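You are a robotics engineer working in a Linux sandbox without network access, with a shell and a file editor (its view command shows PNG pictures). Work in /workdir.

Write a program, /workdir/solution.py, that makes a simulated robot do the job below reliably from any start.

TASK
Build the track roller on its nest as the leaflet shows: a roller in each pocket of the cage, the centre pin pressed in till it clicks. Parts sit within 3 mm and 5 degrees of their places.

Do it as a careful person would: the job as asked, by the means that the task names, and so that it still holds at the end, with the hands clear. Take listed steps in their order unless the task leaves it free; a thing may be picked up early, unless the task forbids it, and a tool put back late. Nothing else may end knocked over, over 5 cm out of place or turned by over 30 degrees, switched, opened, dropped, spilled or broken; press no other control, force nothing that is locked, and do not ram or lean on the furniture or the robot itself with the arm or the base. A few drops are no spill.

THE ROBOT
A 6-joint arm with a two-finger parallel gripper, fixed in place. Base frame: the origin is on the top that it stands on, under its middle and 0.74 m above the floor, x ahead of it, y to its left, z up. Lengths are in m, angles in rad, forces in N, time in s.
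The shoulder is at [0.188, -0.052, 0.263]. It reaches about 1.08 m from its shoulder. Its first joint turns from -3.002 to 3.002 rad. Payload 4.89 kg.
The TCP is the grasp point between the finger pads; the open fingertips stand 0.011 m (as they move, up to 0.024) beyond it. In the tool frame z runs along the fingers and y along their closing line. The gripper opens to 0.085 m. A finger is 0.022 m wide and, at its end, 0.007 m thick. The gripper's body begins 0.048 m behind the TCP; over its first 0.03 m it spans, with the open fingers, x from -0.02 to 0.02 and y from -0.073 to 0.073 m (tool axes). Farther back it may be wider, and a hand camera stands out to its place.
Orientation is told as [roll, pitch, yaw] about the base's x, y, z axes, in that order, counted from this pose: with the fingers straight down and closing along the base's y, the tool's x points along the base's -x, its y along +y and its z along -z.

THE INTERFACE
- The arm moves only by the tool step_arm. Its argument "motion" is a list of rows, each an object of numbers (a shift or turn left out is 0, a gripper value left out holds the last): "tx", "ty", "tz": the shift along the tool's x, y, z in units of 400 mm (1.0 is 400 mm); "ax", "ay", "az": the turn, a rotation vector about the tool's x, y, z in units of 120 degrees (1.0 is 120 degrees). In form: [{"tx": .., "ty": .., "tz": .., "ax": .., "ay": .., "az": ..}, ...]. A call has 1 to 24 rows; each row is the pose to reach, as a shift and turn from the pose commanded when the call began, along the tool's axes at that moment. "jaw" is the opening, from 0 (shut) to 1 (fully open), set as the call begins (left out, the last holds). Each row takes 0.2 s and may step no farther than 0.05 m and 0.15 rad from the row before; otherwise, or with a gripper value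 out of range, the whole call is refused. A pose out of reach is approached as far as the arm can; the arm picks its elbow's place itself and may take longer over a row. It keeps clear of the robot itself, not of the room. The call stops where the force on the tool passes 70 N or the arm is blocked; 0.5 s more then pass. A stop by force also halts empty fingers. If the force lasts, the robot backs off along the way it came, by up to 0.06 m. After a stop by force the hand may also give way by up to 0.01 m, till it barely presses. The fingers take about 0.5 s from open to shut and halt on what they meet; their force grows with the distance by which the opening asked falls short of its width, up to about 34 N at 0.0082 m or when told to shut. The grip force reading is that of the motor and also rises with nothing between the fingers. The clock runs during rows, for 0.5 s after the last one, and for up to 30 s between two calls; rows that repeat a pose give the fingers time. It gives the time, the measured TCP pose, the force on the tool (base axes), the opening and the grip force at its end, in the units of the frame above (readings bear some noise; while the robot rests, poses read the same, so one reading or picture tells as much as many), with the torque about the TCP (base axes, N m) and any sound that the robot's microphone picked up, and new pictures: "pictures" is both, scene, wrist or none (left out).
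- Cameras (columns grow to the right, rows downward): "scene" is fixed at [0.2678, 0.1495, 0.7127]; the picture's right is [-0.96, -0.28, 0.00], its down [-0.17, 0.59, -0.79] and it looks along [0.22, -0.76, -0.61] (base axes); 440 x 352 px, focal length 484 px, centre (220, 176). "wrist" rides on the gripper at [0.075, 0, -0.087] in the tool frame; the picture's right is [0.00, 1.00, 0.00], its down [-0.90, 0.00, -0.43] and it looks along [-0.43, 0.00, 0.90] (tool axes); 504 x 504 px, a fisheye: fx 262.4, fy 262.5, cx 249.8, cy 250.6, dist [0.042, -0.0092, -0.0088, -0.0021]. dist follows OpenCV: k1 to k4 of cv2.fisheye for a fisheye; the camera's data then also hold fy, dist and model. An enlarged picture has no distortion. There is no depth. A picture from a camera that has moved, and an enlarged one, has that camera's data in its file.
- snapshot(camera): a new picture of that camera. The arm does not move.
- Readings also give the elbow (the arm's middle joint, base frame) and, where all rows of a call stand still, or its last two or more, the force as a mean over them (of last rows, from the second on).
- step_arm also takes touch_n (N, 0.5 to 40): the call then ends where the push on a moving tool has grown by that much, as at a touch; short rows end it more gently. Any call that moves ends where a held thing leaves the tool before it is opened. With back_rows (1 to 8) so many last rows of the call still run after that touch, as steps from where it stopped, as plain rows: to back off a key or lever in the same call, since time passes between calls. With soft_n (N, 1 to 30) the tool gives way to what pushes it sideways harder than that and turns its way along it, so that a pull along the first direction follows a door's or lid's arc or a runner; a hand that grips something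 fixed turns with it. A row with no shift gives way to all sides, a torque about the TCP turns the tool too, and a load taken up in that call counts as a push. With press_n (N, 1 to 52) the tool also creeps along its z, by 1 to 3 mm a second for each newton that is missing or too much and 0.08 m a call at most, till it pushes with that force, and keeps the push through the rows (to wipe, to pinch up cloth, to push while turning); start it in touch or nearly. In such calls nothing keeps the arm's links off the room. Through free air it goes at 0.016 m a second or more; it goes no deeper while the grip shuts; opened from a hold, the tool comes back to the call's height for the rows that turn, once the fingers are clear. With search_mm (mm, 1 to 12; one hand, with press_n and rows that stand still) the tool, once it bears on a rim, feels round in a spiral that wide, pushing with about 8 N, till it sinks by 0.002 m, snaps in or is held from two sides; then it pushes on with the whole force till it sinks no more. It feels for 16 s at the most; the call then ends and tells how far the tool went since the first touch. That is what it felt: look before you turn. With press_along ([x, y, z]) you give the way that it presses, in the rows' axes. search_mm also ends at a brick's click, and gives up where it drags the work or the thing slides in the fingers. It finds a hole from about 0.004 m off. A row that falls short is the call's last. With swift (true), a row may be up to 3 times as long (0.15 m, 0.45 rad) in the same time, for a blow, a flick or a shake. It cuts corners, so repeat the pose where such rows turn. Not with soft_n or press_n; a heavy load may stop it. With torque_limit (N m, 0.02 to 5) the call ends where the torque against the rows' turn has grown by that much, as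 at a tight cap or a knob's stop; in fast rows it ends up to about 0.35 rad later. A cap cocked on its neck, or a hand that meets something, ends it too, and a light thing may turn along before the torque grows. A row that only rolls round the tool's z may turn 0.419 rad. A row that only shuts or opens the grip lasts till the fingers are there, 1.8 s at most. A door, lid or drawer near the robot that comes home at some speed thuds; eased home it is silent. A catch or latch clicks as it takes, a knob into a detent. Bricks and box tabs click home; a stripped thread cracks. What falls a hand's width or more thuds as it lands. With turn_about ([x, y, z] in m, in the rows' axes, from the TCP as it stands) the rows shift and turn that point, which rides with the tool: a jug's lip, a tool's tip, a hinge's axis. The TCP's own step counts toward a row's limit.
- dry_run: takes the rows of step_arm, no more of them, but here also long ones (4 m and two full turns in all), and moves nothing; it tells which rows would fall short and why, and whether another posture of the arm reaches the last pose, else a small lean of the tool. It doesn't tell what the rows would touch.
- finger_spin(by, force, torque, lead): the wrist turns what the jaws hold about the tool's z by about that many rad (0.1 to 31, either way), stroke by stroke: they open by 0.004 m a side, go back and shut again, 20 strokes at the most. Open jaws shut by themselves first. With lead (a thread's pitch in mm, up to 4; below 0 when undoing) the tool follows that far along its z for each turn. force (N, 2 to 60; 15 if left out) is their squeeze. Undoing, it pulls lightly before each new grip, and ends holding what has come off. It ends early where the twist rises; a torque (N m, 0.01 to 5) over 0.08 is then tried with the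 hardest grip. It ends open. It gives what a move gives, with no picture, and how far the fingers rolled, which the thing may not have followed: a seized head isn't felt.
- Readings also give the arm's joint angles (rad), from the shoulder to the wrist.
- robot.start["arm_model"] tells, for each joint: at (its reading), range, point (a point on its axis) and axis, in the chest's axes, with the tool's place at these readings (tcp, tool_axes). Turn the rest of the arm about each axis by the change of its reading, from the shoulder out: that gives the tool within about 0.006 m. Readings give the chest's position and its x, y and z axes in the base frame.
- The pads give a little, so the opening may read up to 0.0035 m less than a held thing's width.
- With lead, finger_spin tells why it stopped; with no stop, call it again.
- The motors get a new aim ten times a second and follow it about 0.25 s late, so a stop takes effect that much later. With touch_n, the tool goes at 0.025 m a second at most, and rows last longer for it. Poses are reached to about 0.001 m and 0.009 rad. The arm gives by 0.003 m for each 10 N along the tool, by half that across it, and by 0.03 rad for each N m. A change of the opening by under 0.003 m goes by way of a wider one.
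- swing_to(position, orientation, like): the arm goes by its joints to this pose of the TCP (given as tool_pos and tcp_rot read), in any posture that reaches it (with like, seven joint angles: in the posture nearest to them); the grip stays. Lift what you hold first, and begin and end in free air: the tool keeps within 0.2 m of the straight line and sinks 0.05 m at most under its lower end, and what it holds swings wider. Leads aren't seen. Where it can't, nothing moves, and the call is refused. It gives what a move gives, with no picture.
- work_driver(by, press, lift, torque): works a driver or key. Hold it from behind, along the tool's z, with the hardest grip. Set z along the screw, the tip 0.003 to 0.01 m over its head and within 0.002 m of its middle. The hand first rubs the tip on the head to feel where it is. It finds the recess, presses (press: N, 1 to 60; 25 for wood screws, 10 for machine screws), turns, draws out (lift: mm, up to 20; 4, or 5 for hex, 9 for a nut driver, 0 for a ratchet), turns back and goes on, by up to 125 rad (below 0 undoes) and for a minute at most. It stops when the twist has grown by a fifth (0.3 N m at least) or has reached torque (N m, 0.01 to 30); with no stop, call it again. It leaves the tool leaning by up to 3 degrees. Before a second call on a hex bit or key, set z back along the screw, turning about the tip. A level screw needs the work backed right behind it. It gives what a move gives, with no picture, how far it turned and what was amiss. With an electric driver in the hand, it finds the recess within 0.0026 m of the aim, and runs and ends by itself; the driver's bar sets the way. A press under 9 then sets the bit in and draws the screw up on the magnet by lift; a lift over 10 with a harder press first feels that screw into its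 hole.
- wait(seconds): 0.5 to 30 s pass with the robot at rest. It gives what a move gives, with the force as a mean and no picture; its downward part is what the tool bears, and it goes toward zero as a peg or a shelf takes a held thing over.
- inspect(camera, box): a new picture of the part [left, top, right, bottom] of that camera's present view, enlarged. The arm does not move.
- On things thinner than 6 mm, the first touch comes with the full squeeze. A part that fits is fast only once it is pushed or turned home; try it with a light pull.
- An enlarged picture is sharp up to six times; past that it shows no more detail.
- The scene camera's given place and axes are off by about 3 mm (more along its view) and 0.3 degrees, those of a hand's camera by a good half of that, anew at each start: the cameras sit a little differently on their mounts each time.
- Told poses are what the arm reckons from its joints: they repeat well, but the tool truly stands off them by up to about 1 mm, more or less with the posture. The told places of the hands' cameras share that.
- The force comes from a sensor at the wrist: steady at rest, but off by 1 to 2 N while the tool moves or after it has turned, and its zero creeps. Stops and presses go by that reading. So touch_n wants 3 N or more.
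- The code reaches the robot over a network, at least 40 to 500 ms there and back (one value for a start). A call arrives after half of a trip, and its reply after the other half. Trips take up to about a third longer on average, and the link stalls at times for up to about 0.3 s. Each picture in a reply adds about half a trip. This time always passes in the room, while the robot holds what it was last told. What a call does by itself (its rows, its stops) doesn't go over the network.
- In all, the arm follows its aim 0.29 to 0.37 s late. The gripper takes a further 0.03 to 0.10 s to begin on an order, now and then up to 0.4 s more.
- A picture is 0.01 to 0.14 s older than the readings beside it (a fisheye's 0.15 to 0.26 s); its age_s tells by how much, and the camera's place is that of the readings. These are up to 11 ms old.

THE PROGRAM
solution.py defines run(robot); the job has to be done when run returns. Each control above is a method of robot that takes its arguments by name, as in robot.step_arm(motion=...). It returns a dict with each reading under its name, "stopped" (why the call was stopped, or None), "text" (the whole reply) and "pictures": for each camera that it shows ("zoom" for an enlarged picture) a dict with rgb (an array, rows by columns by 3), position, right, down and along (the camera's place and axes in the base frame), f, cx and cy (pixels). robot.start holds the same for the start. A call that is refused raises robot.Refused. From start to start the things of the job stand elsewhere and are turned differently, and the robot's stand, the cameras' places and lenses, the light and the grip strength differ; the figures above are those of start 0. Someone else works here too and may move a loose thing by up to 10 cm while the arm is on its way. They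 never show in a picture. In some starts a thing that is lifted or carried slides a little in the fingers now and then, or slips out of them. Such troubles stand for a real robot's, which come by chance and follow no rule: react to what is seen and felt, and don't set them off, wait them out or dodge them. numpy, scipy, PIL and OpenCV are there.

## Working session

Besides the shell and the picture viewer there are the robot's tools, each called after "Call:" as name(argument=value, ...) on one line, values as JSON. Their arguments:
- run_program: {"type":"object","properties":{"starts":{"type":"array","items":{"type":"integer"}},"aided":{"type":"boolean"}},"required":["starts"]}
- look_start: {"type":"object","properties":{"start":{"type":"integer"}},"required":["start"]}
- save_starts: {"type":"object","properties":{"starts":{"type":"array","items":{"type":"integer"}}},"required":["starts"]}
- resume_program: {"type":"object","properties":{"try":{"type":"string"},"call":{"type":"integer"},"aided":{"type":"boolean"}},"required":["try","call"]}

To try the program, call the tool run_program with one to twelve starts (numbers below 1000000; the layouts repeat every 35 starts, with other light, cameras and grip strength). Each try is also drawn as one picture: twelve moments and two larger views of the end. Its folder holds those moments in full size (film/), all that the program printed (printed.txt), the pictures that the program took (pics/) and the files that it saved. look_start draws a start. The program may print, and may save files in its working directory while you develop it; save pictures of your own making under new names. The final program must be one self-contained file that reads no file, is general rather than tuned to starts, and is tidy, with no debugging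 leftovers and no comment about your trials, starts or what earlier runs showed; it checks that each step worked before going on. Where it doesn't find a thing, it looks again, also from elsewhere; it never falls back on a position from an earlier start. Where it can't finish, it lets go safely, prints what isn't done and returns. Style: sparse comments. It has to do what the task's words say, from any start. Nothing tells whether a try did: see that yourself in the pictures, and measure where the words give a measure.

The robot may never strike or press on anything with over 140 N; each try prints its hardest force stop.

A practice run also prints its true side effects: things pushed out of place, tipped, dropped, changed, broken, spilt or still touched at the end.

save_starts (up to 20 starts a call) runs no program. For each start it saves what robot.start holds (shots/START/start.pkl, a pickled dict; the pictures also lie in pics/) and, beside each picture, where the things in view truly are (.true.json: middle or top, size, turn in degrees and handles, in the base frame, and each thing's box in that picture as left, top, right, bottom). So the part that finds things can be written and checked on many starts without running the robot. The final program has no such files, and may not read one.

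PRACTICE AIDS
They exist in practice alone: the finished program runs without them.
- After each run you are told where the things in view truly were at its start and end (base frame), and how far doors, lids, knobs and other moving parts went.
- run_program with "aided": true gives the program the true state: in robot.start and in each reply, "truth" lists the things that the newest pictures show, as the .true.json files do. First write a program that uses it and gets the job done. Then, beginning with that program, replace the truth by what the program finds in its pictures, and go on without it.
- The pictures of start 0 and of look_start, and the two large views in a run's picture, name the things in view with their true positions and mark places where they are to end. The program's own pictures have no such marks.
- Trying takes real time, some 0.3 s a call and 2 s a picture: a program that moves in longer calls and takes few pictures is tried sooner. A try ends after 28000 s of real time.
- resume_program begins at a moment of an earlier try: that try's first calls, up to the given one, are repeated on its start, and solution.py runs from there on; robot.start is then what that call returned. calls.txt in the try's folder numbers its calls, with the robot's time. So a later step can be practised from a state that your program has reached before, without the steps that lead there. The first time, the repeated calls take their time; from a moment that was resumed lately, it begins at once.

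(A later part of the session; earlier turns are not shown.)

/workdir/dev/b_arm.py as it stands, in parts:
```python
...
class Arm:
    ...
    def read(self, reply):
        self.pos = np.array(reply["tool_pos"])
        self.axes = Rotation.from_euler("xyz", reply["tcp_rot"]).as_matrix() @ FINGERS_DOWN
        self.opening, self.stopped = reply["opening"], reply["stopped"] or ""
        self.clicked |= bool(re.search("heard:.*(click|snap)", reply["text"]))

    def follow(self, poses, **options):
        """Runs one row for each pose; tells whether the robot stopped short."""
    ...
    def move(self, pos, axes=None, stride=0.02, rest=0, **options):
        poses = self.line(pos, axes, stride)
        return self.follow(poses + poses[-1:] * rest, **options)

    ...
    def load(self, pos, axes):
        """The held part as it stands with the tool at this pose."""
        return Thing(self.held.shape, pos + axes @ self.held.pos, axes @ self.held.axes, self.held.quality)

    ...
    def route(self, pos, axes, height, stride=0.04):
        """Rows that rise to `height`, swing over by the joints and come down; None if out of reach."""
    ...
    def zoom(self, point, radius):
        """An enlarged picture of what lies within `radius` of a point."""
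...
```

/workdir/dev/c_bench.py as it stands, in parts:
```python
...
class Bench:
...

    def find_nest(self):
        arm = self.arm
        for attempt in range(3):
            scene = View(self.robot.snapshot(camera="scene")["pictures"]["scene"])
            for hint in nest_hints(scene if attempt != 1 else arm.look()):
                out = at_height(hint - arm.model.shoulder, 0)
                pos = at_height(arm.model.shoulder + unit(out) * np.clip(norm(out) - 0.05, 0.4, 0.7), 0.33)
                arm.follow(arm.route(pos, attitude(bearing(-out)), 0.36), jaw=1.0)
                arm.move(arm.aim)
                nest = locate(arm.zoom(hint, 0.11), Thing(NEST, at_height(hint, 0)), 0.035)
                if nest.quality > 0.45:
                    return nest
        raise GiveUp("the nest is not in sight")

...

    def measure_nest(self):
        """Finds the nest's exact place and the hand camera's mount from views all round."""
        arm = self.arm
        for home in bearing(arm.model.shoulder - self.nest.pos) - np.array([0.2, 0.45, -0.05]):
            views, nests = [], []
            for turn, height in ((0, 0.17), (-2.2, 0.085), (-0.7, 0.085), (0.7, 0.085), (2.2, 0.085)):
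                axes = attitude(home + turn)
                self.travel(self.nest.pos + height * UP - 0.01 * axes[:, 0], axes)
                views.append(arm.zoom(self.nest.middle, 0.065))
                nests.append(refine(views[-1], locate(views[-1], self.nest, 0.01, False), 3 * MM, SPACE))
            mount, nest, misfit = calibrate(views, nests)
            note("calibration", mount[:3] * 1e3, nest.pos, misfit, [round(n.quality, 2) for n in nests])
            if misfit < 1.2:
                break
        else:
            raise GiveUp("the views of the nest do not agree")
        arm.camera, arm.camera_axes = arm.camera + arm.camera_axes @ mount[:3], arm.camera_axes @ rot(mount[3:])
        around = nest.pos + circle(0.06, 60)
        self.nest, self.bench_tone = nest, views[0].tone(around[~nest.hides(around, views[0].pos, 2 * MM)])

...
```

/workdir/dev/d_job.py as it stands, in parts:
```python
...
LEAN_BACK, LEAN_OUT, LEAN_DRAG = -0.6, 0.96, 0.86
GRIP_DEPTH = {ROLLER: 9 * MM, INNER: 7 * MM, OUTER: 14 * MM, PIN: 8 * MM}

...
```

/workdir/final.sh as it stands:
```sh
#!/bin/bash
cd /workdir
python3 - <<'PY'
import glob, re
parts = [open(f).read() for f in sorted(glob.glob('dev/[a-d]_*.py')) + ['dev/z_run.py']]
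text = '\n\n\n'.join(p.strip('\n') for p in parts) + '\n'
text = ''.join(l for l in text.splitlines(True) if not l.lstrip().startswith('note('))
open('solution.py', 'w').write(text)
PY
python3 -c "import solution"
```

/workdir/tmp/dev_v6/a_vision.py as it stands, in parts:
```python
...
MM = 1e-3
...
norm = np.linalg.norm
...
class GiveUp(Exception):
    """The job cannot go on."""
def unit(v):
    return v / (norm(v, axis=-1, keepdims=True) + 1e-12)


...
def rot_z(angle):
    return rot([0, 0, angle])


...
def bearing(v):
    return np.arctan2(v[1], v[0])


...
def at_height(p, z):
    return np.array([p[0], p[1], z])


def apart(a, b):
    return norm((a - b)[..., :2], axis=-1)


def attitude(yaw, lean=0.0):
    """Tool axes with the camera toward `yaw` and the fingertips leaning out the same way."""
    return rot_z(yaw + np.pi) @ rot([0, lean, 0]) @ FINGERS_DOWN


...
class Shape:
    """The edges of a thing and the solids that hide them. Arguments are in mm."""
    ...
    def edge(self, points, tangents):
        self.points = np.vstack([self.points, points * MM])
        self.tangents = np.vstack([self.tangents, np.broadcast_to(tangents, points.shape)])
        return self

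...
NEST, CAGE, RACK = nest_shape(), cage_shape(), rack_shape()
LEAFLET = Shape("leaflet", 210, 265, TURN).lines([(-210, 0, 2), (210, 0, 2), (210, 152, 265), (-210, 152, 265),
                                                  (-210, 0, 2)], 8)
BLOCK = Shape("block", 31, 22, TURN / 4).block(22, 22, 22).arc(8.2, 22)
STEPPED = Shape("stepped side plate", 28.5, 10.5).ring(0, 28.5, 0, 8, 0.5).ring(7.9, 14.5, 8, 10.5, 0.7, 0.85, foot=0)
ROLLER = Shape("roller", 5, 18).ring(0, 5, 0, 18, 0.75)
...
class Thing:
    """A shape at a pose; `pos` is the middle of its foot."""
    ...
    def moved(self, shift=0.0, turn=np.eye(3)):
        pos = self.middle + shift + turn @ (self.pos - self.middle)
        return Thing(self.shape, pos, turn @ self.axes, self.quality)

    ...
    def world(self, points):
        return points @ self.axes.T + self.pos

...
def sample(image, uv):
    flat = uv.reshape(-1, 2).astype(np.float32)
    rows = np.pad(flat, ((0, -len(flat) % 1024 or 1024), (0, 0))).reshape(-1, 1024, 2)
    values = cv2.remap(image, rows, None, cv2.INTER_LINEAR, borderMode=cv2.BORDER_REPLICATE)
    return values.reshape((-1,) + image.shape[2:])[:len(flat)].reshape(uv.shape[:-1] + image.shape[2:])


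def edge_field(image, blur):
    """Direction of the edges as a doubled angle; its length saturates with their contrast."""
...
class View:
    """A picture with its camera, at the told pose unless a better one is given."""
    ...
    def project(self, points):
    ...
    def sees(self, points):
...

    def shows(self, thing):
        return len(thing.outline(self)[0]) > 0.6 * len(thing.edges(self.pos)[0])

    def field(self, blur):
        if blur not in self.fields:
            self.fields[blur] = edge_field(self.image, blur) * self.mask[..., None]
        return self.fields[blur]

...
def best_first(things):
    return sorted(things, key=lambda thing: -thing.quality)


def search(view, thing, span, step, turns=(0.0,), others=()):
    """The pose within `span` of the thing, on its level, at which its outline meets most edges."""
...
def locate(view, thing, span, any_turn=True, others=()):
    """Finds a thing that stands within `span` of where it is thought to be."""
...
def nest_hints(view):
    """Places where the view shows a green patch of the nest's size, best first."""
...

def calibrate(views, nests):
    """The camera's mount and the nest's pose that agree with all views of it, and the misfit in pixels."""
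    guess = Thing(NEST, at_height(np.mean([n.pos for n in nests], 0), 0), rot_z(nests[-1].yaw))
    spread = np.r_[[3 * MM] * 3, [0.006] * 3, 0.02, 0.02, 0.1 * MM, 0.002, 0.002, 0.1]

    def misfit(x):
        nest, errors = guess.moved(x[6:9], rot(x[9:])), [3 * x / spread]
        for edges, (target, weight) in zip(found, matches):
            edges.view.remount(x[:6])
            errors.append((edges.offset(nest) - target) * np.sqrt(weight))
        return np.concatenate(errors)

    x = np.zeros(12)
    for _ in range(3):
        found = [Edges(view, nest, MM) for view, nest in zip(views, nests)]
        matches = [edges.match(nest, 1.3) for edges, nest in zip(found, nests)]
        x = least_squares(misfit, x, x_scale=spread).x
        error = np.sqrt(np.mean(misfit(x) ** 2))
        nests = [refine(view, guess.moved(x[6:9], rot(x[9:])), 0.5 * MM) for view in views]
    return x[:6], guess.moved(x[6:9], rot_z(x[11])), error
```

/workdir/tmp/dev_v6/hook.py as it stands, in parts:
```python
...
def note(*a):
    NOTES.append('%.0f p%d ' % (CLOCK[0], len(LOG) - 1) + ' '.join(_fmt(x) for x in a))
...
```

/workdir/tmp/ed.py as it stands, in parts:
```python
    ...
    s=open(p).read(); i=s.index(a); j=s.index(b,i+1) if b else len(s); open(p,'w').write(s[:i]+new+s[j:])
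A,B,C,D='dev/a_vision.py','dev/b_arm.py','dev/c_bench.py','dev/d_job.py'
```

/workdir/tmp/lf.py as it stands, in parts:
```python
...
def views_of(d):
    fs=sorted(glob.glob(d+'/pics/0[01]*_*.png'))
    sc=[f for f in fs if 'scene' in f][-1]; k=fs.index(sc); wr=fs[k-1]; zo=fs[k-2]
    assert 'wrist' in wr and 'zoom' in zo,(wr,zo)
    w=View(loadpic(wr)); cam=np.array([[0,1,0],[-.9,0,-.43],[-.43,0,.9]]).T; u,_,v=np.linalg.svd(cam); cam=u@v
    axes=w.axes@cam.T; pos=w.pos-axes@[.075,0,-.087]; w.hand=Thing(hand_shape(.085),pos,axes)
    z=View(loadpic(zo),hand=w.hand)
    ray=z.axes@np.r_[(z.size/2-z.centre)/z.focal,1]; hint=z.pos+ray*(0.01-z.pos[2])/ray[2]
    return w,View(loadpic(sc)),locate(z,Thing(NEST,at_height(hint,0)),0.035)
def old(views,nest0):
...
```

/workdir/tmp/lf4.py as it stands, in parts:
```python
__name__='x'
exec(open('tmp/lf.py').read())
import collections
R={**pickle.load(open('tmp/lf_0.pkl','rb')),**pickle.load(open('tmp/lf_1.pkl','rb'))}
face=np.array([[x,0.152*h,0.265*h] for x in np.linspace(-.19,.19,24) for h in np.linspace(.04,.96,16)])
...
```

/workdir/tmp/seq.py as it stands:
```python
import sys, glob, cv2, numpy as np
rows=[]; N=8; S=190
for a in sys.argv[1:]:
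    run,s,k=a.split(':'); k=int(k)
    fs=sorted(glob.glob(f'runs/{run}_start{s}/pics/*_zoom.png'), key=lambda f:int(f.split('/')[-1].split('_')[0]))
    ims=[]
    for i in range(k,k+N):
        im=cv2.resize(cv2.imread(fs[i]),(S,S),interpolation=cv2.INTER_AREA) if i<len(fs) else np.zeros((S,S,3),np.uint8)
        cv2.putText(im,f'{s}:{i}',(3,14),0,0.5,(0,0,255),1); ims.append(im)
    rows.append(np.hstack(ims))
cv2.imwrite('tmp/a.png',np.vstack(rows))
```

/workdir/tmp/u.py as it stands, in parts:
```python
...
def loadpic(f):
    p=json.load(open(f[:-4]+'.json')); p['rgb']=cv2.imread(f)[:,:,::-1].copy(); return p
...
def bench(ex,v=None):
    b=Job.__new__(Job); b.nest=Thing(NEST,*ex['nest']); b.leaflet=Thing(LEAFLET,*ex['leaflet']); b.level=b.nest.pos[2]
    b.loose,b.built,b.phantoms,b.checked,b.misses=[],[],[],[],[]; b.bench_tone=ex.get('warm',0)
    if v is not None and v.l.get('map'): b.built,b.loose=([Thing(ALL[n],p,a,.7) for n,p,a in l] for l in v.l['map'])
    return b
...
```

View /workdir/tmp/a.png

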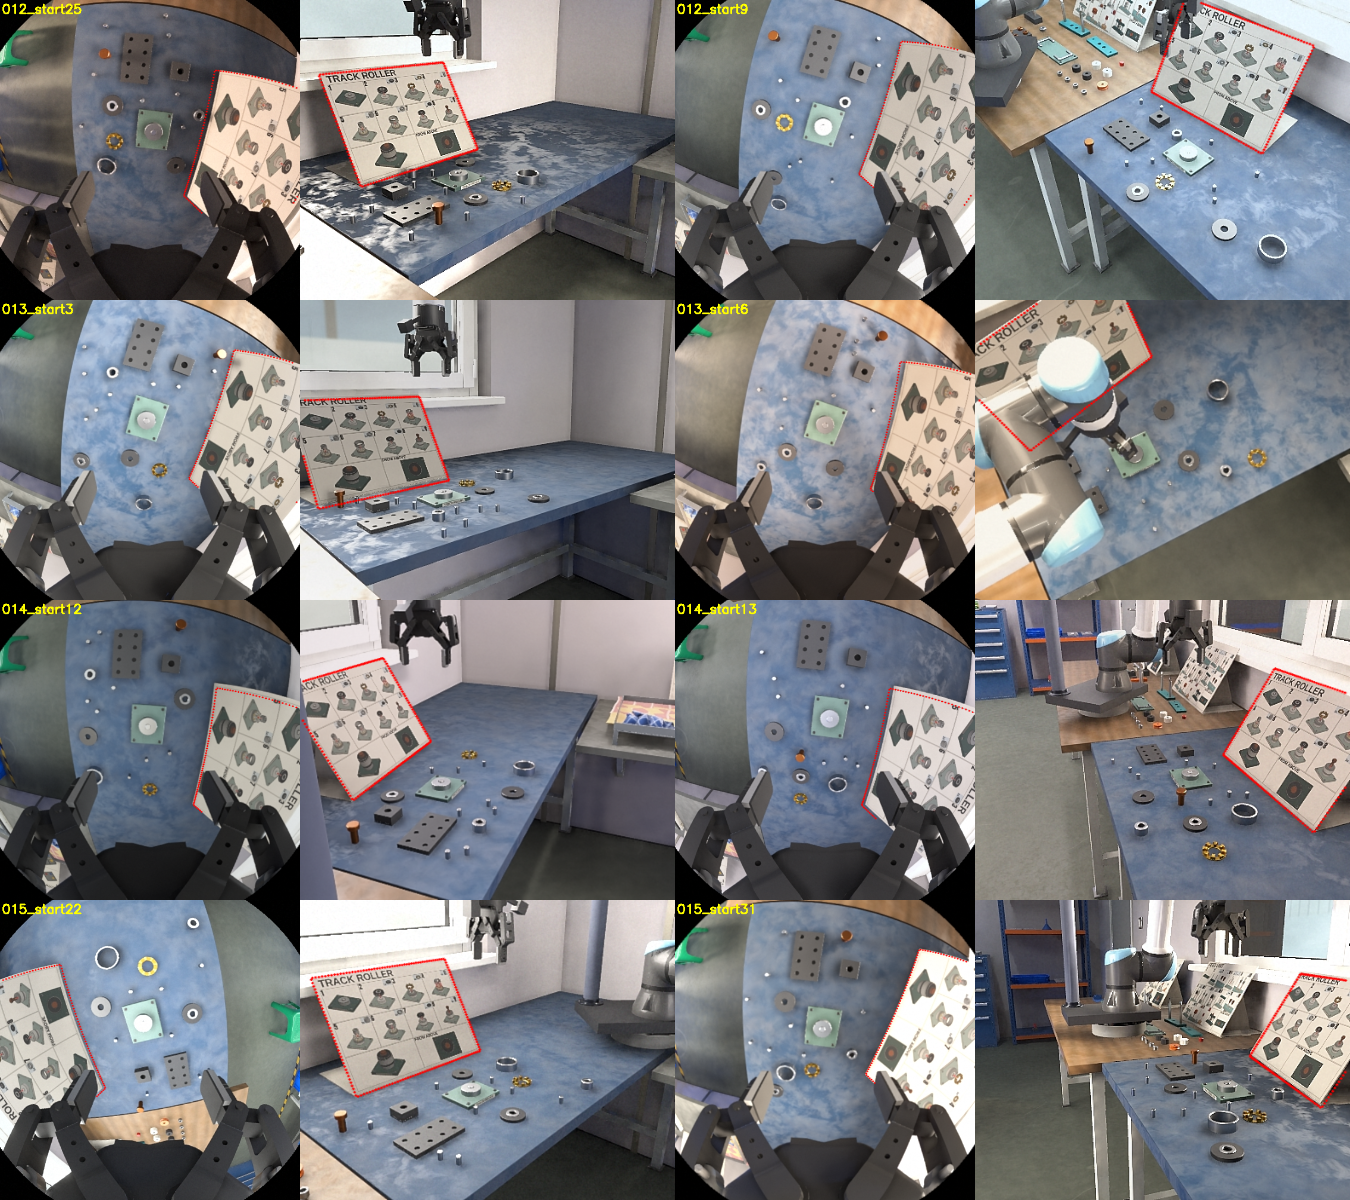

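```bash
cd /workdir && python3 - <<'EOF'
def sub(path, old, new):
    s = open(path).read(); assert s.count(old) == 1, (path, old, s.count(old)); open(path, 'w').write(s.replace(old, new))
A,C,D='dev/a_vision.py','dev/c_bench.py','dev/d_job.py'
sub(D,'GRIP_DEPTH = {ROLLER: 9 * MM,','GRIP_DEPTH = {CAGE: 6.5 * MM, ROLLER: 9 * MM,')
sub(A,'''BLOCK = Shape(''','''LEAFLET_FACE = np.array([(x, 152 * s, 265 * s) for x in range(-190, 191, 10) for s in np.linspace(0.04, 0.96, 28)]) * MM
BLOCK = Shape(''')
sub(A,'''    def shows(self, thing):
''','''    def detail(self, points):
        """How densely edges lie at those of these points that are in view."""
        strengths = norm(sample(self.field(1.0), self.project(points[self.sees(points)])), axis=1)
        return strengths.sum() / max(len(strengths), 1)

    def shows(self, thing):
''')
s=open(C).read(); i=s.index('    def find_nest(self):'); j=s.index('    def measure_nest(self):')
s=s[:i]+'''    def scene(self):
        return View(self.robot.snapshot(camera="scene")["pictures"]["scene"])

    def overlook(self, point, turn=0.0):
        """Takes the hand near a point, above all that may stand on the bench."""
        arm, out = self.arm, at_height(point - self.arm.model.shoulder, 0)
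        pos = at_height(arm.model.shoulder + unit(out) * np.clip(norm(out) - 0.05, 0.4, 0.7), 0.33)
        arm.follow(arm.route(pos, attitude(bearing(-out) + turn), 0.36), jaw=1.0)
        arm.move(arm.aim)

    def find_nest(self):
        for look in (self.scene, self.arm.look, self.scene):
            for hint in nest_hints(look()):
                self.overlook(hint)
                nest = locate(self.arm.zoom(hint, 0.11), Thing(NEST, at_height(hint, 0)), 0.035)
                note("nest", nest.pos, nest.quality)
                if nest.quality > 0.45:
                    return nest
        raise GiveUp("the nest is not in sight")

    def find_leaflet(self):
        """Finds the leaflet behind either long side of the nest and turns the nest's y toward it."""
        nests = [self.nest, self.nest.moved(turn=rot_z(np.pi))]
        for turn in (0.0, 0.8, -0.8):
            self.overlook(self.nest.pos, turn)
            wrist, scene = self.arm.look(), self.scene()
            leaflets = [spot_leaflet(wrist, scene, nest) for nest in nests]
            best, rival = best_first(leaflets)
            note("leaflet", best.pos, best.quality, rival.quality)
            if best.quality > rival.quality + 0.3:
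                self.leaflet, self.nest = best, nests[leaflets.index(best)]
                return
        raise GiveUp("the leaflet is not in sight")

'''+s[j:]
open(C,'w').write(s)
sub(A,'''def calibrate(views, nests):''','''def spot_leaflet(wrist, scene, nest):
    """The best fit of the leaflet behind the nest. Its print tells it from the bench's edge."""
    guess, fits = Thing(LEAFLET, nest.world(np.array([0, 0.2, 0])), nest.axes), []
    for view in (wrist, scene):
        fit = search(view, guess, 0.16, 0.008, np.arange(-0.44, 0.45, 0.04))
        fit = search(wrist, fit, 0.021, 0.003, np.arange(-0.06, 0.061, 0.01))
        fit.quality += 0.4 * search(scene, fit, 0.012, 0.004).quality + 3 * wrist.detail(fit.world(LEAFLET_FACE))
        fits.append(fit)
    return best_first(fits)[0]


def calibrate(views, nests):''')
EOF
cat > tmp/lf5.py <<'EOF'
import sys
__name__='x'
exec(open('tmp/lf.py').read())
R={**pickle.load(open('tmp/lf_0.pkl','rb')),**pickle.load(open('tmp/lf_1.pkl','rb'))}
out={}
for d,(n,F) in sorted(R.items())[int(sys.argv[1])::2]:
    w,s,nest=views_of(d)
    b,r=best_first([spot_leaflet(w,s,k) for k in (nest,nest.moved(turn=rot_z(np.pi)))])
    hints=nest_hints(View(loadpic(d+'/pics/000_scene.png')))
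    k=[i for i,h in enumerate(hints) if apart(h,nest.pos)<.03]
    fs=sorted(glob.glob(d+'/film/*')); ims=[cv2.resize(cv2.imread(f)[:,70:570],(440,352)).astype(np.float32) for f in (fs[0],fs[-1])]
    P=b.world(LEAFLET_FACE); P=P[s.sees(P)]; e=[sample(edge_field(i,1.0),s.project(P)) for i in ims]
    out[d]=(b.pos,b.yaw,b.quality,r.quality,nest.quality,k[0] if k else 9,min(apart(h,nest.pos) for h in hints),(e[0]*e[1]).sum()/np.sqrt((e[0]**2).sum()*(e[1]**2).sum()+1e-9),len(P))
pickle.dump(out,open(f'tmp/lg_{sys.argv[1]}.pkl','wb'))
EOF
export OMP_NUM_THREADS=1 OPENBLAS_NUM_THREADS=1; (python3 tmp/lf5.py 0 & python3 tmp/lf5.py 1; wait); python3 - <<'EOF'
import pickle, numpy as np, collections
R={**pickle.load(open('tmp/lg_0.pkl','rb')),**pickle.load(open('tmp/lg_1.pkl','rb'))}
a=np.array([[v[2],v[3],v[2]-v[3],*v[4:]] for v in R.values()])
np.set_printoptions(suppress=True); print('best rival margin nestq hintrank hinterr corr n')
for p in (0,5,50,95,100): print(p,np.percentile(a,p,0).round(3))
B=collections.defaultdict(list)
for d,v in R.items(): B[int(d.split('start')[1])%35].append(v[0])
print('spread',max(np.linalg.norm(np.array(v)-np.median(v,0),axis=1).max() for v in B.values()))
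print([(d[5:],round(float(v[7]),2),v[8]) for d,v in sorted(R.items(),key=lambda kv:kv[1][7])[:8]])
print([(d[5:],v[5]) for d,v in R.items() if v[5]])
E={100:(.9,-.164),102:(.771,-.271),103:(.248,-.71),106:(.823,-.223),107:(.783,-.171),108:(.814,-.084),109:(.449,-.748),110:(.72,.355),111:(.752,-.009),112:(.703,.501),114:(.769,-.088),115:(.757,-.189),117:(.84,-.323),118:(.847,-.269),119:(.875,-.229),121:(.348,-.728),122:(.903,-.142),123:(.81,-.321),101:(.696,.384),113:(.884,-.136)}
print({s:round(float(np.linalg.norm(v[0][:2]+.076*np.array([-np.sin(v[1]),np.cos(v[1])])-e))*1e3) for s,e in E.items() for d,v in R.items() if d.endswith(f'start{s}')})
EOF
```

```text
best rival margin nestq hintrank hinterr corr n
0 [  2.065   0.839   0.945   0.634   0.      0.001  -0.036 951.   ]
5 [  2.182   0.879   1.013   0.68    0.      0.002   0.424 985.9  ]
50 [   2.355    1.066    1.259    0.771    0.       0.009    0.953 1080.5  ]
95 [   2.463    1.278    1.493    0.844    0.       0.019    0.997 1092.   ]
100 [   2.54     1.38     1.629    0.871    9.       0.033    1.    1092.   ]
spread 0.006256064492548781
[('033_start112', -0.04, 1092), ('028_start50', 0.11, 1001), ('033_start119', 0.28, 1092), ('028_start52', 0.33, 1081), ('028_start49', 0.34, 1092), ('019_start41', 0.41, 1046), ('016_start34', 0.49, 991), ('028_start53', 0.51, 1092)]
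[('031_start56', 9)]
{100: 19, 102: 20, 103: 17, 106: 17, 107: 16, 108: 15, 109: 21, 110: 19, 111: 21, 112: 154, 114: 23, 115: 20, 117: 18, 118: 22, 119: 21, 121: 17, 122: 23, 123: 21, 101: 19, 113: 21}
```

```bash
cd /workdir && cat > tmp/lf6.py <<'EOF'
import sys
__name__='x'
exec(open('tmp/lf.py').read().replace("locate(z,Thing(NEST,at_height(hint,0)),0.035)","[locate(z,Thing(NEST,at_height(hint,0)+o),sp) for o,sp in ((0,0.035),(0,0.055),(np.array([.015,.012,0]),0.055))]"))
R={**pickle.load(open('tmp/lf_0.pkl','rb')),**pickle.load(open('tmp/lf_1.pkl','rb'))}
rows=[]
for d in sorted(R)[int(sys.argv[1])::2]:
    a,b,c=views_of(d)[2]; rows.append((a.quality,b.quality,c.quality,apart(a.pos,b.pos),apart(a.pos,c.pos)))
rows=np.array(rows); print(rows.min(0),rows.max(0))
EOF
export OMP_NUM_THREADS=1 OPENBLAS_NUM_THREADS=1; (python3 tmp/lf6.py 0 & python3 tmp/lf6.py 1; wait)
```

```text
[0.6337 0.6334 0.6259 0.     0.    ] [0.8598 0.8582 0.8597 0.     0.0001]
[0.6352 0.6367 0.6331 0.     0.    ] [0.871  0.8685 0.8691 0.     0.0001]
```

```bash
cd /workdir && sed -i 's/Thing(NEST, at_height(hint, 0)), 0.035)/Thing(NEST, at_height(hint, 0)), 0.055)/' dev/c_bench.py && ./final.sh && awk 'length>120{print FNR": "$0}' solution.py; md5sum solution.py; cp solution.py tmp/final_3.py; grep -c "note(" solution.py
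```

```text
2006a8c7233c0a5c11304969c9949820  solution.py
0
```

Call:
run_program(starts=[112,116,124,125,126,127,128,129,130,131,132,133], aided=false)

```text
start 112: the program ran to its end; ended at 734 s after 371 calls; force stops 1, the hardest at 70 N; side effects: none; picture: runs/036_start112/film.png
truly, at the start (base frame, m): stepped side plate middle [1.061, 0.074, 0.005], turned 172.0 degrees; roller cage middle [0.816, 0.082, 0.005], turned -167.0 degrees; inner ring middle [0.808, 0.206, 0.01], turned 124.0 degrees; outer ring middle [0.713, 0.238, 0.011], turned -83.0 degrees; flat side plate middle [0.713, -0.009, 0.004], turned -81.0 degrees; bearing roller middle [0.549, 0.141, 0.009], turned 176.0 degrees; bearing roller middle [0.723, 0.06, 0.009], turned 78.0 degrees; bearing roller middle [0.608, -0.001, 0.009], turned 95.0 degrees; bearing roller middle [0.41, 0.003, 0.009], turned -50.0 degrees; bearing roller middle [0.767, -0.012, 0.009], turned -175.0 degrees; bearing roller middle [0.823, 0.138, 0.009], turned -139.0 degrees; bearing roller middle [0.449, 0.169, 0.009], turned 105.0 degrees; bearing roller middle [0.59, 0.166, 0.009], turned -106.0 degrees; centre pin middle [0.65, 0.199, 0.022], turned -81.0 degrees; spacer sleeve middle [0.269, 0.102, 0.006], turned 0.0 degrees; belt pulley middle [0.28, 0.167, 0.007], turned 0.0 degrees
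truly, at the end (base frame, m): stepped side plate middle [0.7, 0.142, 0.029], turned -75.0 degrees; outer ring middle [0.7, 0.142, 0.043], turned -173.0 degrees; flat side plate middle [0.701, 0.142, 0.059], turned -35.0 degrees; centre pin middle [0.7, 0.142, 0.051], turned -36.0 degrees; leaflet middle [0.774, 0.385, 0.133], turned 1.0 degrees
With 0 of 14 parts fitted, the fingers missed the stepped side plate.
With 0 of 14 parts fitted, the stepped side plate slipped out.
The track roller is built and its centre pin has clicked home.

start 116: the program ran to its end; ended at 729 s after 415 calls; force stops 0; side effects: none; picture: runs/036_start116/film.png
truly, at the start (base frame, m): stepped side plate middle [0.584, -0.573, 0.005], turned -42.0 degrees; roller cage middle [0.362, -0.361, 0.005], turned -77.0 degrees; inner ring middle [0.346, -0.643, 0.01], turned -135.0 degrees; outer ring middle [0.26, -0.527, 0.011], turned -6.0 degrees; flat side plate middle [0.441, -0.424, 0.004], turned -83.0 degrees; bearing roller middle [0.52, -0.538, 0.009], turned 81.0 degrees; bearing roller middle [0.564, -0.501, 0.009], turned -166.0 degrees; bearing roller middle [0.515, -0.405, 0.009], turned 179.0 degrees; bearing roller middle [0.479, -0.499, 0.009], turned 161.0 degrees; bearing roller middle [0.6, -0.476, 0.009], turned -105.0 degrees; bearing roller middle [0.409, -0.533, 0.009], turned -95.0 degrees; bearing roller middle [0.567, -0.82, 0.009], turned 107.0 degrees; bearing roller middle [0.528, -0.437, 0.009], turned -132.0 degrees; centre pin middle [0.642, -0.751, 0.022], turned -169.0 degrees; leaflet middle [0.259, -0.802, 0.133], turned 145.0 degrees
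truly, at the end (base frame, m): stepped side plate middle [0.466, -0.596, 0.029], turned -177.0 degrees; outer ring middle [0.467, -0.595, 0.043], turned 80.0 degrees; flat side plate middle [0.466, -0.596, 0.059], turned -83.0 degrees; centre pin middle [0.466, -0.596, 0.051], turned -124.0 degrees; leaflet middle [0.259, -0.802, 0.133], turned 145.0 degrees
With 0 of 14 parts fitted, the roller slipped out.
With 0 of 14 parts fitted, the fingers missed the roller.
With 0 of 14 parts fitted, the arm was stopped on its way.
With 0 of 14 parts fitted, the arm was stopped on its way.
With 0 of 14 parts fitted, the arm was stopped on its way.
The track roller is built and its centre pin has clicked home.

start 124: the program ran to its end; ended at 664 s after 376 calls; force stops 0; side effects: none; picture: runs/036_start124/film.png
truly, at the start (base frame, m): stepped side plate middle [0.795, -0.611, 0.005], turned 45.0 degrees; roller cage middle [0.573, -0.523, 0.005], turned 31.0 degrees; inner ring middle [0.563, -0.397, 0.01], turned 102.0 degrees; outer ring middle [0.951, -0.496, 0.011], turned -169.0 degrees; flat side plate middle [0.658, -0.275, 0.004], turned -36.0 degrees; bearing roller middle [0.509, -0.406, 0.009], turned 105.0 degrees; bearing roller middle [0.561, -0.297, 0.009], turned -95.0 degrees; bearing roller middle [0.708, -0.633, 0.009], turned 7.0 degrees; bearing roller middle [0.737, -0.452, 0.009], turned -77.0 degrees; bearing roller middle [0.42, -0.235, 0.009], turned 97.0 degrees; bearing roller middle [0.366, -0.388, 0.009], turned -171.0 degrees; bearing roller middle [0.462, -0.428, 0.009], turned -98.0 degrees; bearing roller middle [0.384, -0.327, 0.009], turned -27.0 degrees; centre pin middle [0.593, -0.207,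 0.022], turned -63.0 degrees; spacer sleeve middle [0.333, -0.118, 0.006], turned -45.0 degrees; belt pulley middle [0.387, -0.08, 0.007], turned -45.0 degrees
truly, at the end (base frame, m): stepped side plate middle [0.666, -0.394, 0.029], turned 179.0 degrees; outer ring middle [0.667, -0.394, 0.043], turned -124.0 degrees; flat side plate middle [0.666, -0.394, 0.059], turned 10.0 degrees; centre pin middle [0.666, -0.394, 0.051], turned -17.0 degrees; leaflet middle [0.896, -0.205, 0.133], turned -46.0 degrees
With 0 of 14 parts fitted, the roller is not where it was.
With 8 of 14 parts fitted, the roller is not where it was.
With 8 of 14 parts fitted, the roller slipped out.
The track roller is built and its centre pin has clicked home.

start 125: the program ran to its end; ended at 498 s after 305 calls; force stops 0; side effects: none; picture: runs/036_start125/film.png
truly, at the start (base frame, m): stepped side plate middle [0.784, -0.533, 0.005], turned 19.0 degrees; roller cage middle [0.617, -0.495, 0.005], turned 50.0 degrees; inner ring middle [0.613, -0.155, 0.01], turned 78.0 degrees; outer ring middle [0.458, -0.401, 0.011], turned 75.0 degrees; flat side plate middle [0.736, -0.336, 0.004], turned 39.0 degrees; bearing roller middle [0.364, -0.156, 0.009], turned -132.0 degrees; bearing roller middle [0.563, -0.127, 0.009], turned 155.0 degrees; bearing roller middle [0.538, -0.44, 0.009], turned 125.0 degrees; bearing roller middle [0.553, -0.225, 0.009], turned -121.0 degrees; bearing roller middle [0.686, -0.239, 0.009], turned 161.0 degrees; bearing roller middle [0.513, -0.253, 0.009], turned 78.0 degrees; bearing roller middle [0.661, -0.222, 0.009], turned 179.0 degrees; bearing roller middle [0.339, -0.34, 0.009], turned -109.0 degrees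; centre pin middle [0.673, -0.289, 0.022], turned 123.0 degrees
truly, at the end (base frame, m): stepped side plate middle [0.595, -0.324, 0.029], turned 110.0 degrees; outer ring middle [0.595, -0.325, 0.043], turned 120.0 degrees; flat side plate middle [0.595, -0.324, 0.059], turned 84.0 degrees; centre pin middle [0.595, -0.324, 0.051], turned 78.0 degrees; leaflet middle [0.815, -0.142, 0.133], turned -46.0 degrees
The track roller is built and its centre pin has clicked home.

start 126: the program ran to its end; ended at 622 s after 349 calls; force stops 0; side effects: none; picture: runs/036_start126/film.png
truly, at the start (base frame, m): stepped side plate middle [0.659, -0.582, 0.005], turned -142.0 degrees; roller cage middle [0.816, -0.701, 0.005], turned 104.0 degrees; inner ring middle [0.603, -0.473, 0.01], turned -110.0 degrees; outer ring middle [0.797, -0.495, 0.011], turned -32.0 degrees; flat side plate middle [0.653, -0.265, 0.004], turned 41.0 degrees; bearing roller middle [0.66, -0.486, 0.009], turned -39.0 degrees; bearing roller middle [0.568, -0.416, 0.009], turned -101.0 degrees; bearing roller middle [0.811, -0.424, 0.009], turned -99.0 degrees; bearing roller middle [0.775, -0.435, 0.009], turned 91.0 degrees; bearing roller middle [0.503, -0.204, 0.009], turned -79.0 degrees; bearing roller middle [0.496, -0.455, 0.009], turned 86.0 degrees; bearing roller middle [0.779, -0.348, 0.009], turned 65.0 degrees; bearing roller middle [0.716, -0.33, 0.009], turned 39.0 degrees; centre pin middle [0.59, -0.314, 0.022], turned 134.0 degrees; leaflet middle [0.845, -0.183, 0.133], turned -55.0 degrees; belt pulley middle [0.387, -0.08, 0.007], turned -45.0 degrees
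truly, at the end (base frame, m): stepped side plate middle [0.666, -0.395, 0.029], turned -8.0 degrees; outer ring middle [0.666, -0.396, 0.043], turned 55.0 degrees; flat side plate middle [0.666, -0.395, 0.059], turned 41.0 degrees; centre pin middle [0.666, -0.395, 0.051], turned 134.0 degrees; leaflet middle [0.845, -0.183, 0.133], turned -55.0 degrees
With 0 of 14 parts fitted, the centre pin is not where it was.
The track roller is built and its centre pin has clicked home.

start 127: the program ran to its end; ended at 609 s after 359 calls; force stops 0; side effects: none; picture: runs/036_start127/film.png
truly, at the start (base frame, m): stepped side plate middle [0.497, -0.506, 0.005], turned 96.0 degrees; roller cage middle [0.33, -0.463, 0.005], turned 23.0 degrees; inner ring middle [0.364, -0.304, 0.01], turned 155.0 degrees; outer ring middle [0.231, -0.493, 0.011], turned 61.0 degrees; flat side plate middle [0.274, -0.617, 0.004], turned 122.0 degrees; bearing roller middle [0.353, -0.68, 0.009], turned -25.0 degrees; bearing roller middle [0.659, -0.622, 0.009], turned -100.0 degrees; bearing roller middle [0.442, -0.386, 0.009], turned -70.0 degrees; bearing roller middle [0.643, -0.656, 0.009], turned 177.0 degrees; bearing roller middle [0.326, -0.541, 0.009], turned -67.0 degrees; bearing roller middle [0.48, -0.587, 0.009], turned -80.0 degrees; bearing roller middle [0.531, -0.806, 0.009], turned -128.0 degrees; bearing roller middle [0.388, -0.495, 0.009], turned -6.0 degrees; centre pin middle [0.536, -0.861, 0.022], turned 169.0 degrees; blue cloth middle [0.297, 0.162, 0.048], its own corners [[0.181, 0.172, 0.047], [0.262, 0.058, 0.035], [0.367, 0.168, 0.057], [0.289, 0.287, 0.035]], 38% lying open
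truly, at the end (base frame, m): stepped side plate middle [0.395, -0.595, 0.029], turned -129.0 degrees; outer ring middle [0.394, -0.595, 0.043], turned 151.0 degrees; flat side plate middle [0.395, -0.595, 0.059], turned 123.0 degrees; centre pin middle [0.395, -0.595, 0.051], turned -102.0 degrees; leaflet middle [0.174, -0.783, 0.133], turned 133.0 degrees
With 5 of 14 parts fitted, the roller slipped out.
The track roller is built and its centre pin has clicked home.

start 128: the program ran to its end; ended at 745 s after 424 calls; force stops 0; side effects: none; picture: runs/036_start128/film.png
truly, at the start (base frame, m): stepped side plate middle [0.768, -0.538, 0.005], turned -83.0 degrees; roller cage middle [0.838, -0.47, 0.005], turned -159.0 degrees; inner ring middle [0.675, -0.552, 0.01], turned 58.0 degrees; outer ring middle [0.66, -0.465, 0.011], turned -153.0 degrees; flat side plate middle [0.798, -0.697, 0.004], turned 130.0 degrees; bearing roller middle [0.476, -0.233, 0.009], turned 133.0 degrees; bearing roller middle [0.544, -0.421, 0.009], turned 40.0 degrees; bearing roller middle [0.61, -0.383, 0.009], turned 103.0 degrees; bearing roller middle [0.582, -0.48, 0.009], turned -77.0 degrees; bearing roller middle [0.509, -0.429, 0.009], turned 134.0 degrees; bearing roller middle [0.567, -0.223, 0.009], turned -120.0 degrees; bearing roller middle [0.631, -0.226, 0.009], turned -56.0 degrees; bearing roller middle [0.61, -0.185, 0.009], turned 84.0 degrees; centre pin middle [0.691, -0.31, 0.022], turned -164.0 degrees; spacer sleeve middle [0.404, -0.118, 0.006], turned -45.0 degrees; belt pulley middle [0.457, -0.08, 0.007], turned -45.0 degrees
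truly, at the end (base frame, m): stepped side plate middle [0.737, -0.395, 0.029], turned 52.0 degrees; outer ring middle [0.737, -0.395, 0.043], turned -153.0 degrees; flat side plate middle [0.736, -0.395, 0.059], turned -7.0 degrees; centre pin middle [0.737, -0.395, 0.051], turned -119.0 degrees; leaflet middle [0.895, -0.274, 0.133], turned -40.0 degrees
With 13 of 14 parts fitted, the centre pin does not go in.
The track roller is built and its centre pin has clicked home.

start 129: the program ran to its end; ended at 527 s after 334 calls; force stops 0; side effects: none; picture: runs/036_start129/film.png
truly, at the start (base frame, m): stepped side plate middle [0.889, 0.028, 0.005], turned 115.0 degrees; roller cage middle [0.714, -0.025, 0.005], turned 90.0 degrees; inner ring middle [0.81, 0.059, 0.01], turned -153.0 degrees; outer ring middle [0.848, 0.131, 0.011], turned -4.0 degrees; flat side plate middle [0.975, 0.093, 0.004], turned -88.0 degrees; bearing roller middle [0.664, -0.026, 0.009], turned 56.0 degrees; bearing roller middle [0.796, -0.051, 0.009], turned -77.0 degrees; bearing roller middle [0.742, 0.224, 0.009], turned 125.0 degrees; bearing roller middle [0.47, -0.041, 0.009], turned 9.0 degrees; bearing roller middle [0.602, 0.146, 0.009], turned -121.0 degrees; bearing roller middle [0.583, 0.232, 0.009], turned 29.0 degrees; bearing roller middle [0.754, 0.051, 0.009], turned 4.0 degrees; bearing roller middle [0.801, 0.264, 0.009], turned -40.0 degrees; centre pin middle [0.696, 0.082, 0.022], turned -11.0 degrees
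truly, at the end (base frame, m): stepped side plate middle [0.7, 0.142, 0.029], turned 35.0 degrees; outer ring middle [0.699, 0.143, 0.043], turned 41.0 degrees; flat side plate middle [0.7, 0.142, 0.059], turned -44.0 degrees; centre pin middle [0.7, 0.142, 0.051], turned 79.0 degrees; leaflet middle [0.751, 0.404, 0.133], turned -4.0 degrees
With 0 of 14 parts fitted, the stepped side plate slipped out.
The track roller is built and its centre pin has clicked home.

start 130: the program ran to its end; ended at 545 s after 321 calls; force stops 0; side effects: none; picture: runs/036_start130/film.png
truly, at the start (base frame, m): stepped side plate middle [0.544, -0.508, 0.005], turned -66.0 degrees; roller cage middle [0.623, -0.574, 0.005], turned -145.0 degrees; inner ring middle [0.704, -0.342, 0.01], turned -138.0 degrees; outer ring middle [0.665, -0.645, 0.011], turned -143.0 degrees; flat side plate middle [0.8, -0.481, 0.004], turned -125.0 degrees; bearing roller middle [0.37, -0.384, 0.009], turned 124.0 degrees; bearing roller middle [0.444, -0.254, 0.009], turned 112.0 degrees; centre pin middle [0.435, -0.43, 0.022], turned 74.0 degrees
truly, at the end (base frame, m): outer ring middle [0.666, -0.465, 0.043], turned 172.0 degrees; flat side plate middle [0.666, -0.465, 0.059], turned -80.0 degrees; centre pin middle [0.666, -0.465, 0.051], turned 164.0 degrees; leaflet middle [0.855, -0.303, 0.133], turned -45.0 degrees
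The track roller is built and its centre pin has clicked home.

start 131: the program ran to its end; ended at 647 s after 379 calls; force stops 0; side effects: none; picture: runs/036_start131/film.png
truly, at the start (base frame, m): stepped side plate middle [0.693, -0.632, 0.005], turned 39.0 degrees; roller cage middle [0.416, -0.553, 0.005], turned -143.0 degrees; inner ring middle [0.666, -0.357, 0.01], turned -39.0 degrees; outer ring middle [0.775, -0.731, 0.011], turned -48.0 degrees; flat side plate middle [0.888, -0.534, 0.004], turned -114.0 degrees; bearing roller middle [0.74, -0.691, 0.009], turned -15.0 degrees; centre pin middle [0.314, -0.367, 0.022], turned -133.0 degrees
truly, at the end (base frame, m): stepped side plate middle [0.595, -0.465, 0.029], turned 173.0 degrees; outer ring middle [0.596, -0.465, 0.043], turned 67.0 degrees; flat side plate middle [0.595, -0.465, 0.059], turned -69.0 degrees; centre pin middle [0.595, -0.465, 0.051], turned -43.0 degrees; leaflet middle [0.75, -0.24, 0.133], turned -45.0 degrees
With 4 of 14 parts fitted, the roller slipped out.
With 11 of 14 parts fitted, the outer ring slipped out.
The track roller is built and its centre pin has clicked home.

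start 132: the program ran to its end; ended at 607 s after 343 calls; force stops 0; side effects: none; picture: runs/036_start132/film.png
truly, at the start (base frame, m): stepped side plate middle [0.727, -0.621, 0.005], turned -130.0 degrees; roller cage middle [0.661, -0.507, 0.005], turned 146.0 degrees; inner ring middle [0.643, -0.595, 0.01], turned -84.0 degrees; outer ring middle [0.901, -0.507, 0.011], turned -158.0 degrees; flat side plate middle [0.654, -0.3, 0.004], turned 13.0 degrees; bearing roller middle [0.558, -0.176, 0.009], turned -80.0 degrees; bearing roller middle [0.559, -0.22, 0.009], turned -140.0 degrees; bearing roller middle [0.507, -0.413, 0.009], turned -144.0 degrees; bearing roller middle [0.431, -0.42, 0.009], turned 97.0 degrees; bearing roller middle [0.342, -0.342, 0.009], turned 1.0 degrees; bearing roller middle [0.319, -0.255, 0.009], turned -156.0 degrees; bearing roller middle [0.524, -0.298, 0.009], turned 79.0 degrees; bearing roller middle [0.323, -0.419, 0.009], turned -51.0 degrees; centre pin middle [0.622, -0.222, 0.022], turned -45.0 degrees; end cap middle [0.362, 0.058, 0.007], turned -45.0 degrees; nylon roller middle [0.321, -0.007, 0.01], turned -45.0 degrees
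truly, at the end (base frame, m): stepped side plate middle [0.596, -0.394, 0.029], turned 5.0 degrees; outer ring middle [0.596, -0.394, 0.043], turned -113.0 degrees; flat side plate middle [0.596, -0.394, 0.059], turned 13.0 degrees; centre pin middle [0.596, -0.394, 0.051], turned 0.0 degrees; leaflet middle [0.758, -0.145, 0.133], turned -39.0 degrees
The track roller is built and its centre pin has clicked home.

start 133: the program ran to its end; ended at 670 s after 356 calls; force stops 0; side effects: none; picture: runs/036_start133/film.png
truly, at the start (base frame, m): stepped side plate middle [0.858, 0.058, 0.005], turned 105.0 degrees; roller cage middle [0.919, 0.172, 0.005], turned 74.0 degrees; inner ring middle [0.576, -0.058, 0.01], turned -51.0 degrees; outer ring middle [0.976, 0.049, 0.011], turned 176.0 degrees; flat side plate middle [0.755, 0.027, 0.004], turned -164.0 degrees; bearing roller middle [0.61, 0.008, 0.009], turned 145.0 degrees; bearing roller middle [0.697, 0.195, 0.009], turned -53.0 degrees; bearing roller middle [0.703, -0.068, 0.009], turned 102.0 degrees; bearing roller middle [0.774, 0.201, 0.009], turned 37.0 degrees; bearing roller middle [0.425, 0.106, 0.009], turned 100.0 degrees; bearing roller middle [0.566, 0.145, 0.009], turned 145.0 degrees; bearing roller middle [0.405, 0.056, 0.009], turned -38.0 degrees; bearing roller middle [0.623, 0.202, 0.009], turned 169.0 degrees; centre pin middle [0.784, -0.042, 0.022], turned 141.0 degrees; spacer sleeve middle [0.269, 0.102, 0.006], turned 0.0 degrees; belt pulley middle [0.28, 0.167, 0.007], turned 0.0 degrees
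truly, at the end (base frame, m): stepped side plate middle [0.7, 0.142, 0.029], turned 108.0 degrees; outer ring middle [0.7, 0.142, 0.043], turned -94.0 degrees; flat side plate middle [0.7, 0.142, 0.059], turned -116.0 degrees; centre pin middle [0.7, 0.142, 0.051], turned 142.0 degrees; leaflet middle [0.614, 0.409, 0.133], turned -9.0 degrees
With 0 of 14 parts fitted, the centre pin is not where it was.
With 6 of 14 parts fitted, the roller slid in the fingers.
The track roller is built and its centre pin has clicked home.
```

```bash
cd /workdir; cat > tmp/calls.py <<'EOF'
import sys,glob,json
d,a,b=sys.argv[1],int(sys.argv[2]),int(sys.argv[3])
L=[l.split() for l in open(f'/workdir/runs/{d}/calls.txt')]
J=sorted(glob.glob(f'/workdir/runs/{d}/pics/*_zoom.json'))
k=-1; out=[]; t=0
for l in L:
    if not l[0].isdigit(): continue
    if l[3].startswith('inspect'):
        k+=1
        if a<=k<=b: out.append(f'\n[p{k} call{l[0]} t{l[1]} {[round(x,2) for x in json.load(open(J[k]))["position"]]}]')
    elif a<=k<=b: out.append('%.1f'%(float(l[1])-t))
    t=float(l[1])
print(d,' '.join(out))
EOF
python3 tmp/calls.py 036_start116 11 30; python3 tmp/calls.py 036_start112 11 18; python3 tmp/seq.py 036:116:12 036:116:20 036:116:28 036:112:12
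```

```text
036_start116 
[p11 call33 t58.3 [0.58, -0.82, 0.32]] 3.0 
[p12 call35 t61.4 [0.65, -0.75, 0.17]] 5.4 3.3 1.6 3.3 2.7 2.8 2.7 1.4 1.7 4.5 
[p13 call46 t90.9 [0.57, -0.82, 0.16]] 2.7 2.3 1.6 2.5 1.7 1.8 
[p14 call53 t103.6 [0.56, -0.81, 0.24]] 2.3 
[p15 call55 t106.0 [0.57, -0.82, 0.16]] 2.3 2.4 1.5 1.4 2.3 1.8 
[p16 call62 t117.8 [0.57, -0.82, 0.24]] 2.5 
[p17 call64 t120.4 [0.6, -0.87, 0.18]] 2.7 
[p18 call66 t123.2 [0.61, -0.79, 0.19]] 1.8 
[p19 call68 t125.1 [0.61, -0.88, 0.19]] 3.0 
[p20 call70 t128.2 [0.61, -0.79, 0.19]] 1.8 
[p21 call72 t130.1 [0.61, -0.88, 0.19]] 7.0 5.6 0.9 2.0 1.5 6.2 1.2 5.6 2.7 2.6 1.4 2.4 2.6 
[p22 call86 t171.9 [0.49, -0.75, 0.16]] 1.8 
[p23 call88 t173.8 [0.53, -0.68, 0.16]] 4.1 1.6 3.0 
[p24 call92 t182.6 [0.48, -0.75, 0.16]] 1.8 
[p25 call94 t184.5 [0.53, -0.68, 0.16]] 4.4 1.6 3.0 
[p26 call98 t193.6 [0.48, -0.75, 0.16]] 1.8 
[p27 call100 t195.5 [0.53, -0.68, 0.16]] 4.0 1.6 3.0 
[p28 call104 t204.2 [0.48, -0.75, 0.16]] 1.9 
[p29 call106 t206.2 [0.53, -0.68, 0.16]] 2.9 2.0 1.5 2.9 2.7 2.6 1.4 2.6 1.7 
[p30 call116 t226.7 [0.45, -0.73, 0.16]] 1.8
036_start112 
[p11 call33 t63.2 [0.46, 0.22, 0.31]] 6.1 
[p12 call35 t69.6 [1.06, 0.07, 0.17]] 6.4 1.3 2.4 2.1 1.9 1.4 1.7 2.4 5.3 
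[p13 call45 t94.8 [1.06, 0.07, 0.24]] 2.6 
[p14 call47 t97.7 [1.06, 0.07, 0.17]] 6.4 1.7 2.4 1.9 1.6 4.0 3.0 2.1 1.5 2.8 3.4 
[p15 call59 t128.8 [0.94, 0.07, 0.16]] 2.8 2.4 1.5 1.6 
[p16 call64 t137.4 [0.91, 0.13, 0.11]] 3.6 5.4 1.9 1.6 
[p17 call69 t150.2 [0.63, 0.11, 0.18]] 1.9 
[p18 call71 t152.4 [0.7, 0.14, 0.18]] 2.1
```

View /workdir/tmp/a.png

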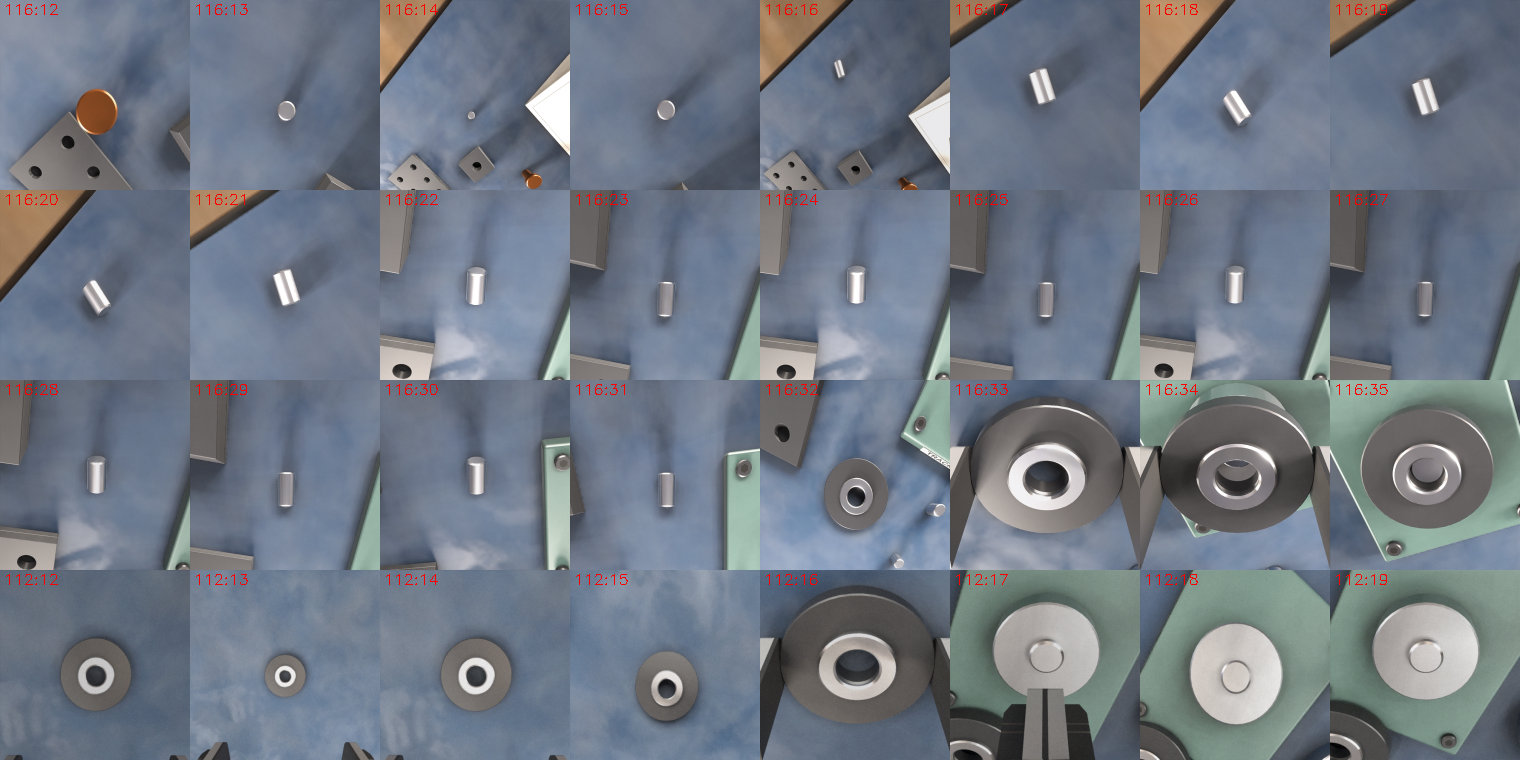

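```bash
cd /workdir && cat > solution.py <<'EOF'
def run(robot):
    print("; ".join(l for l in robot.start["text"].splitlines() if not l.startswith(("chest", "clock"))))
EOF
```

```text
(no output)
```

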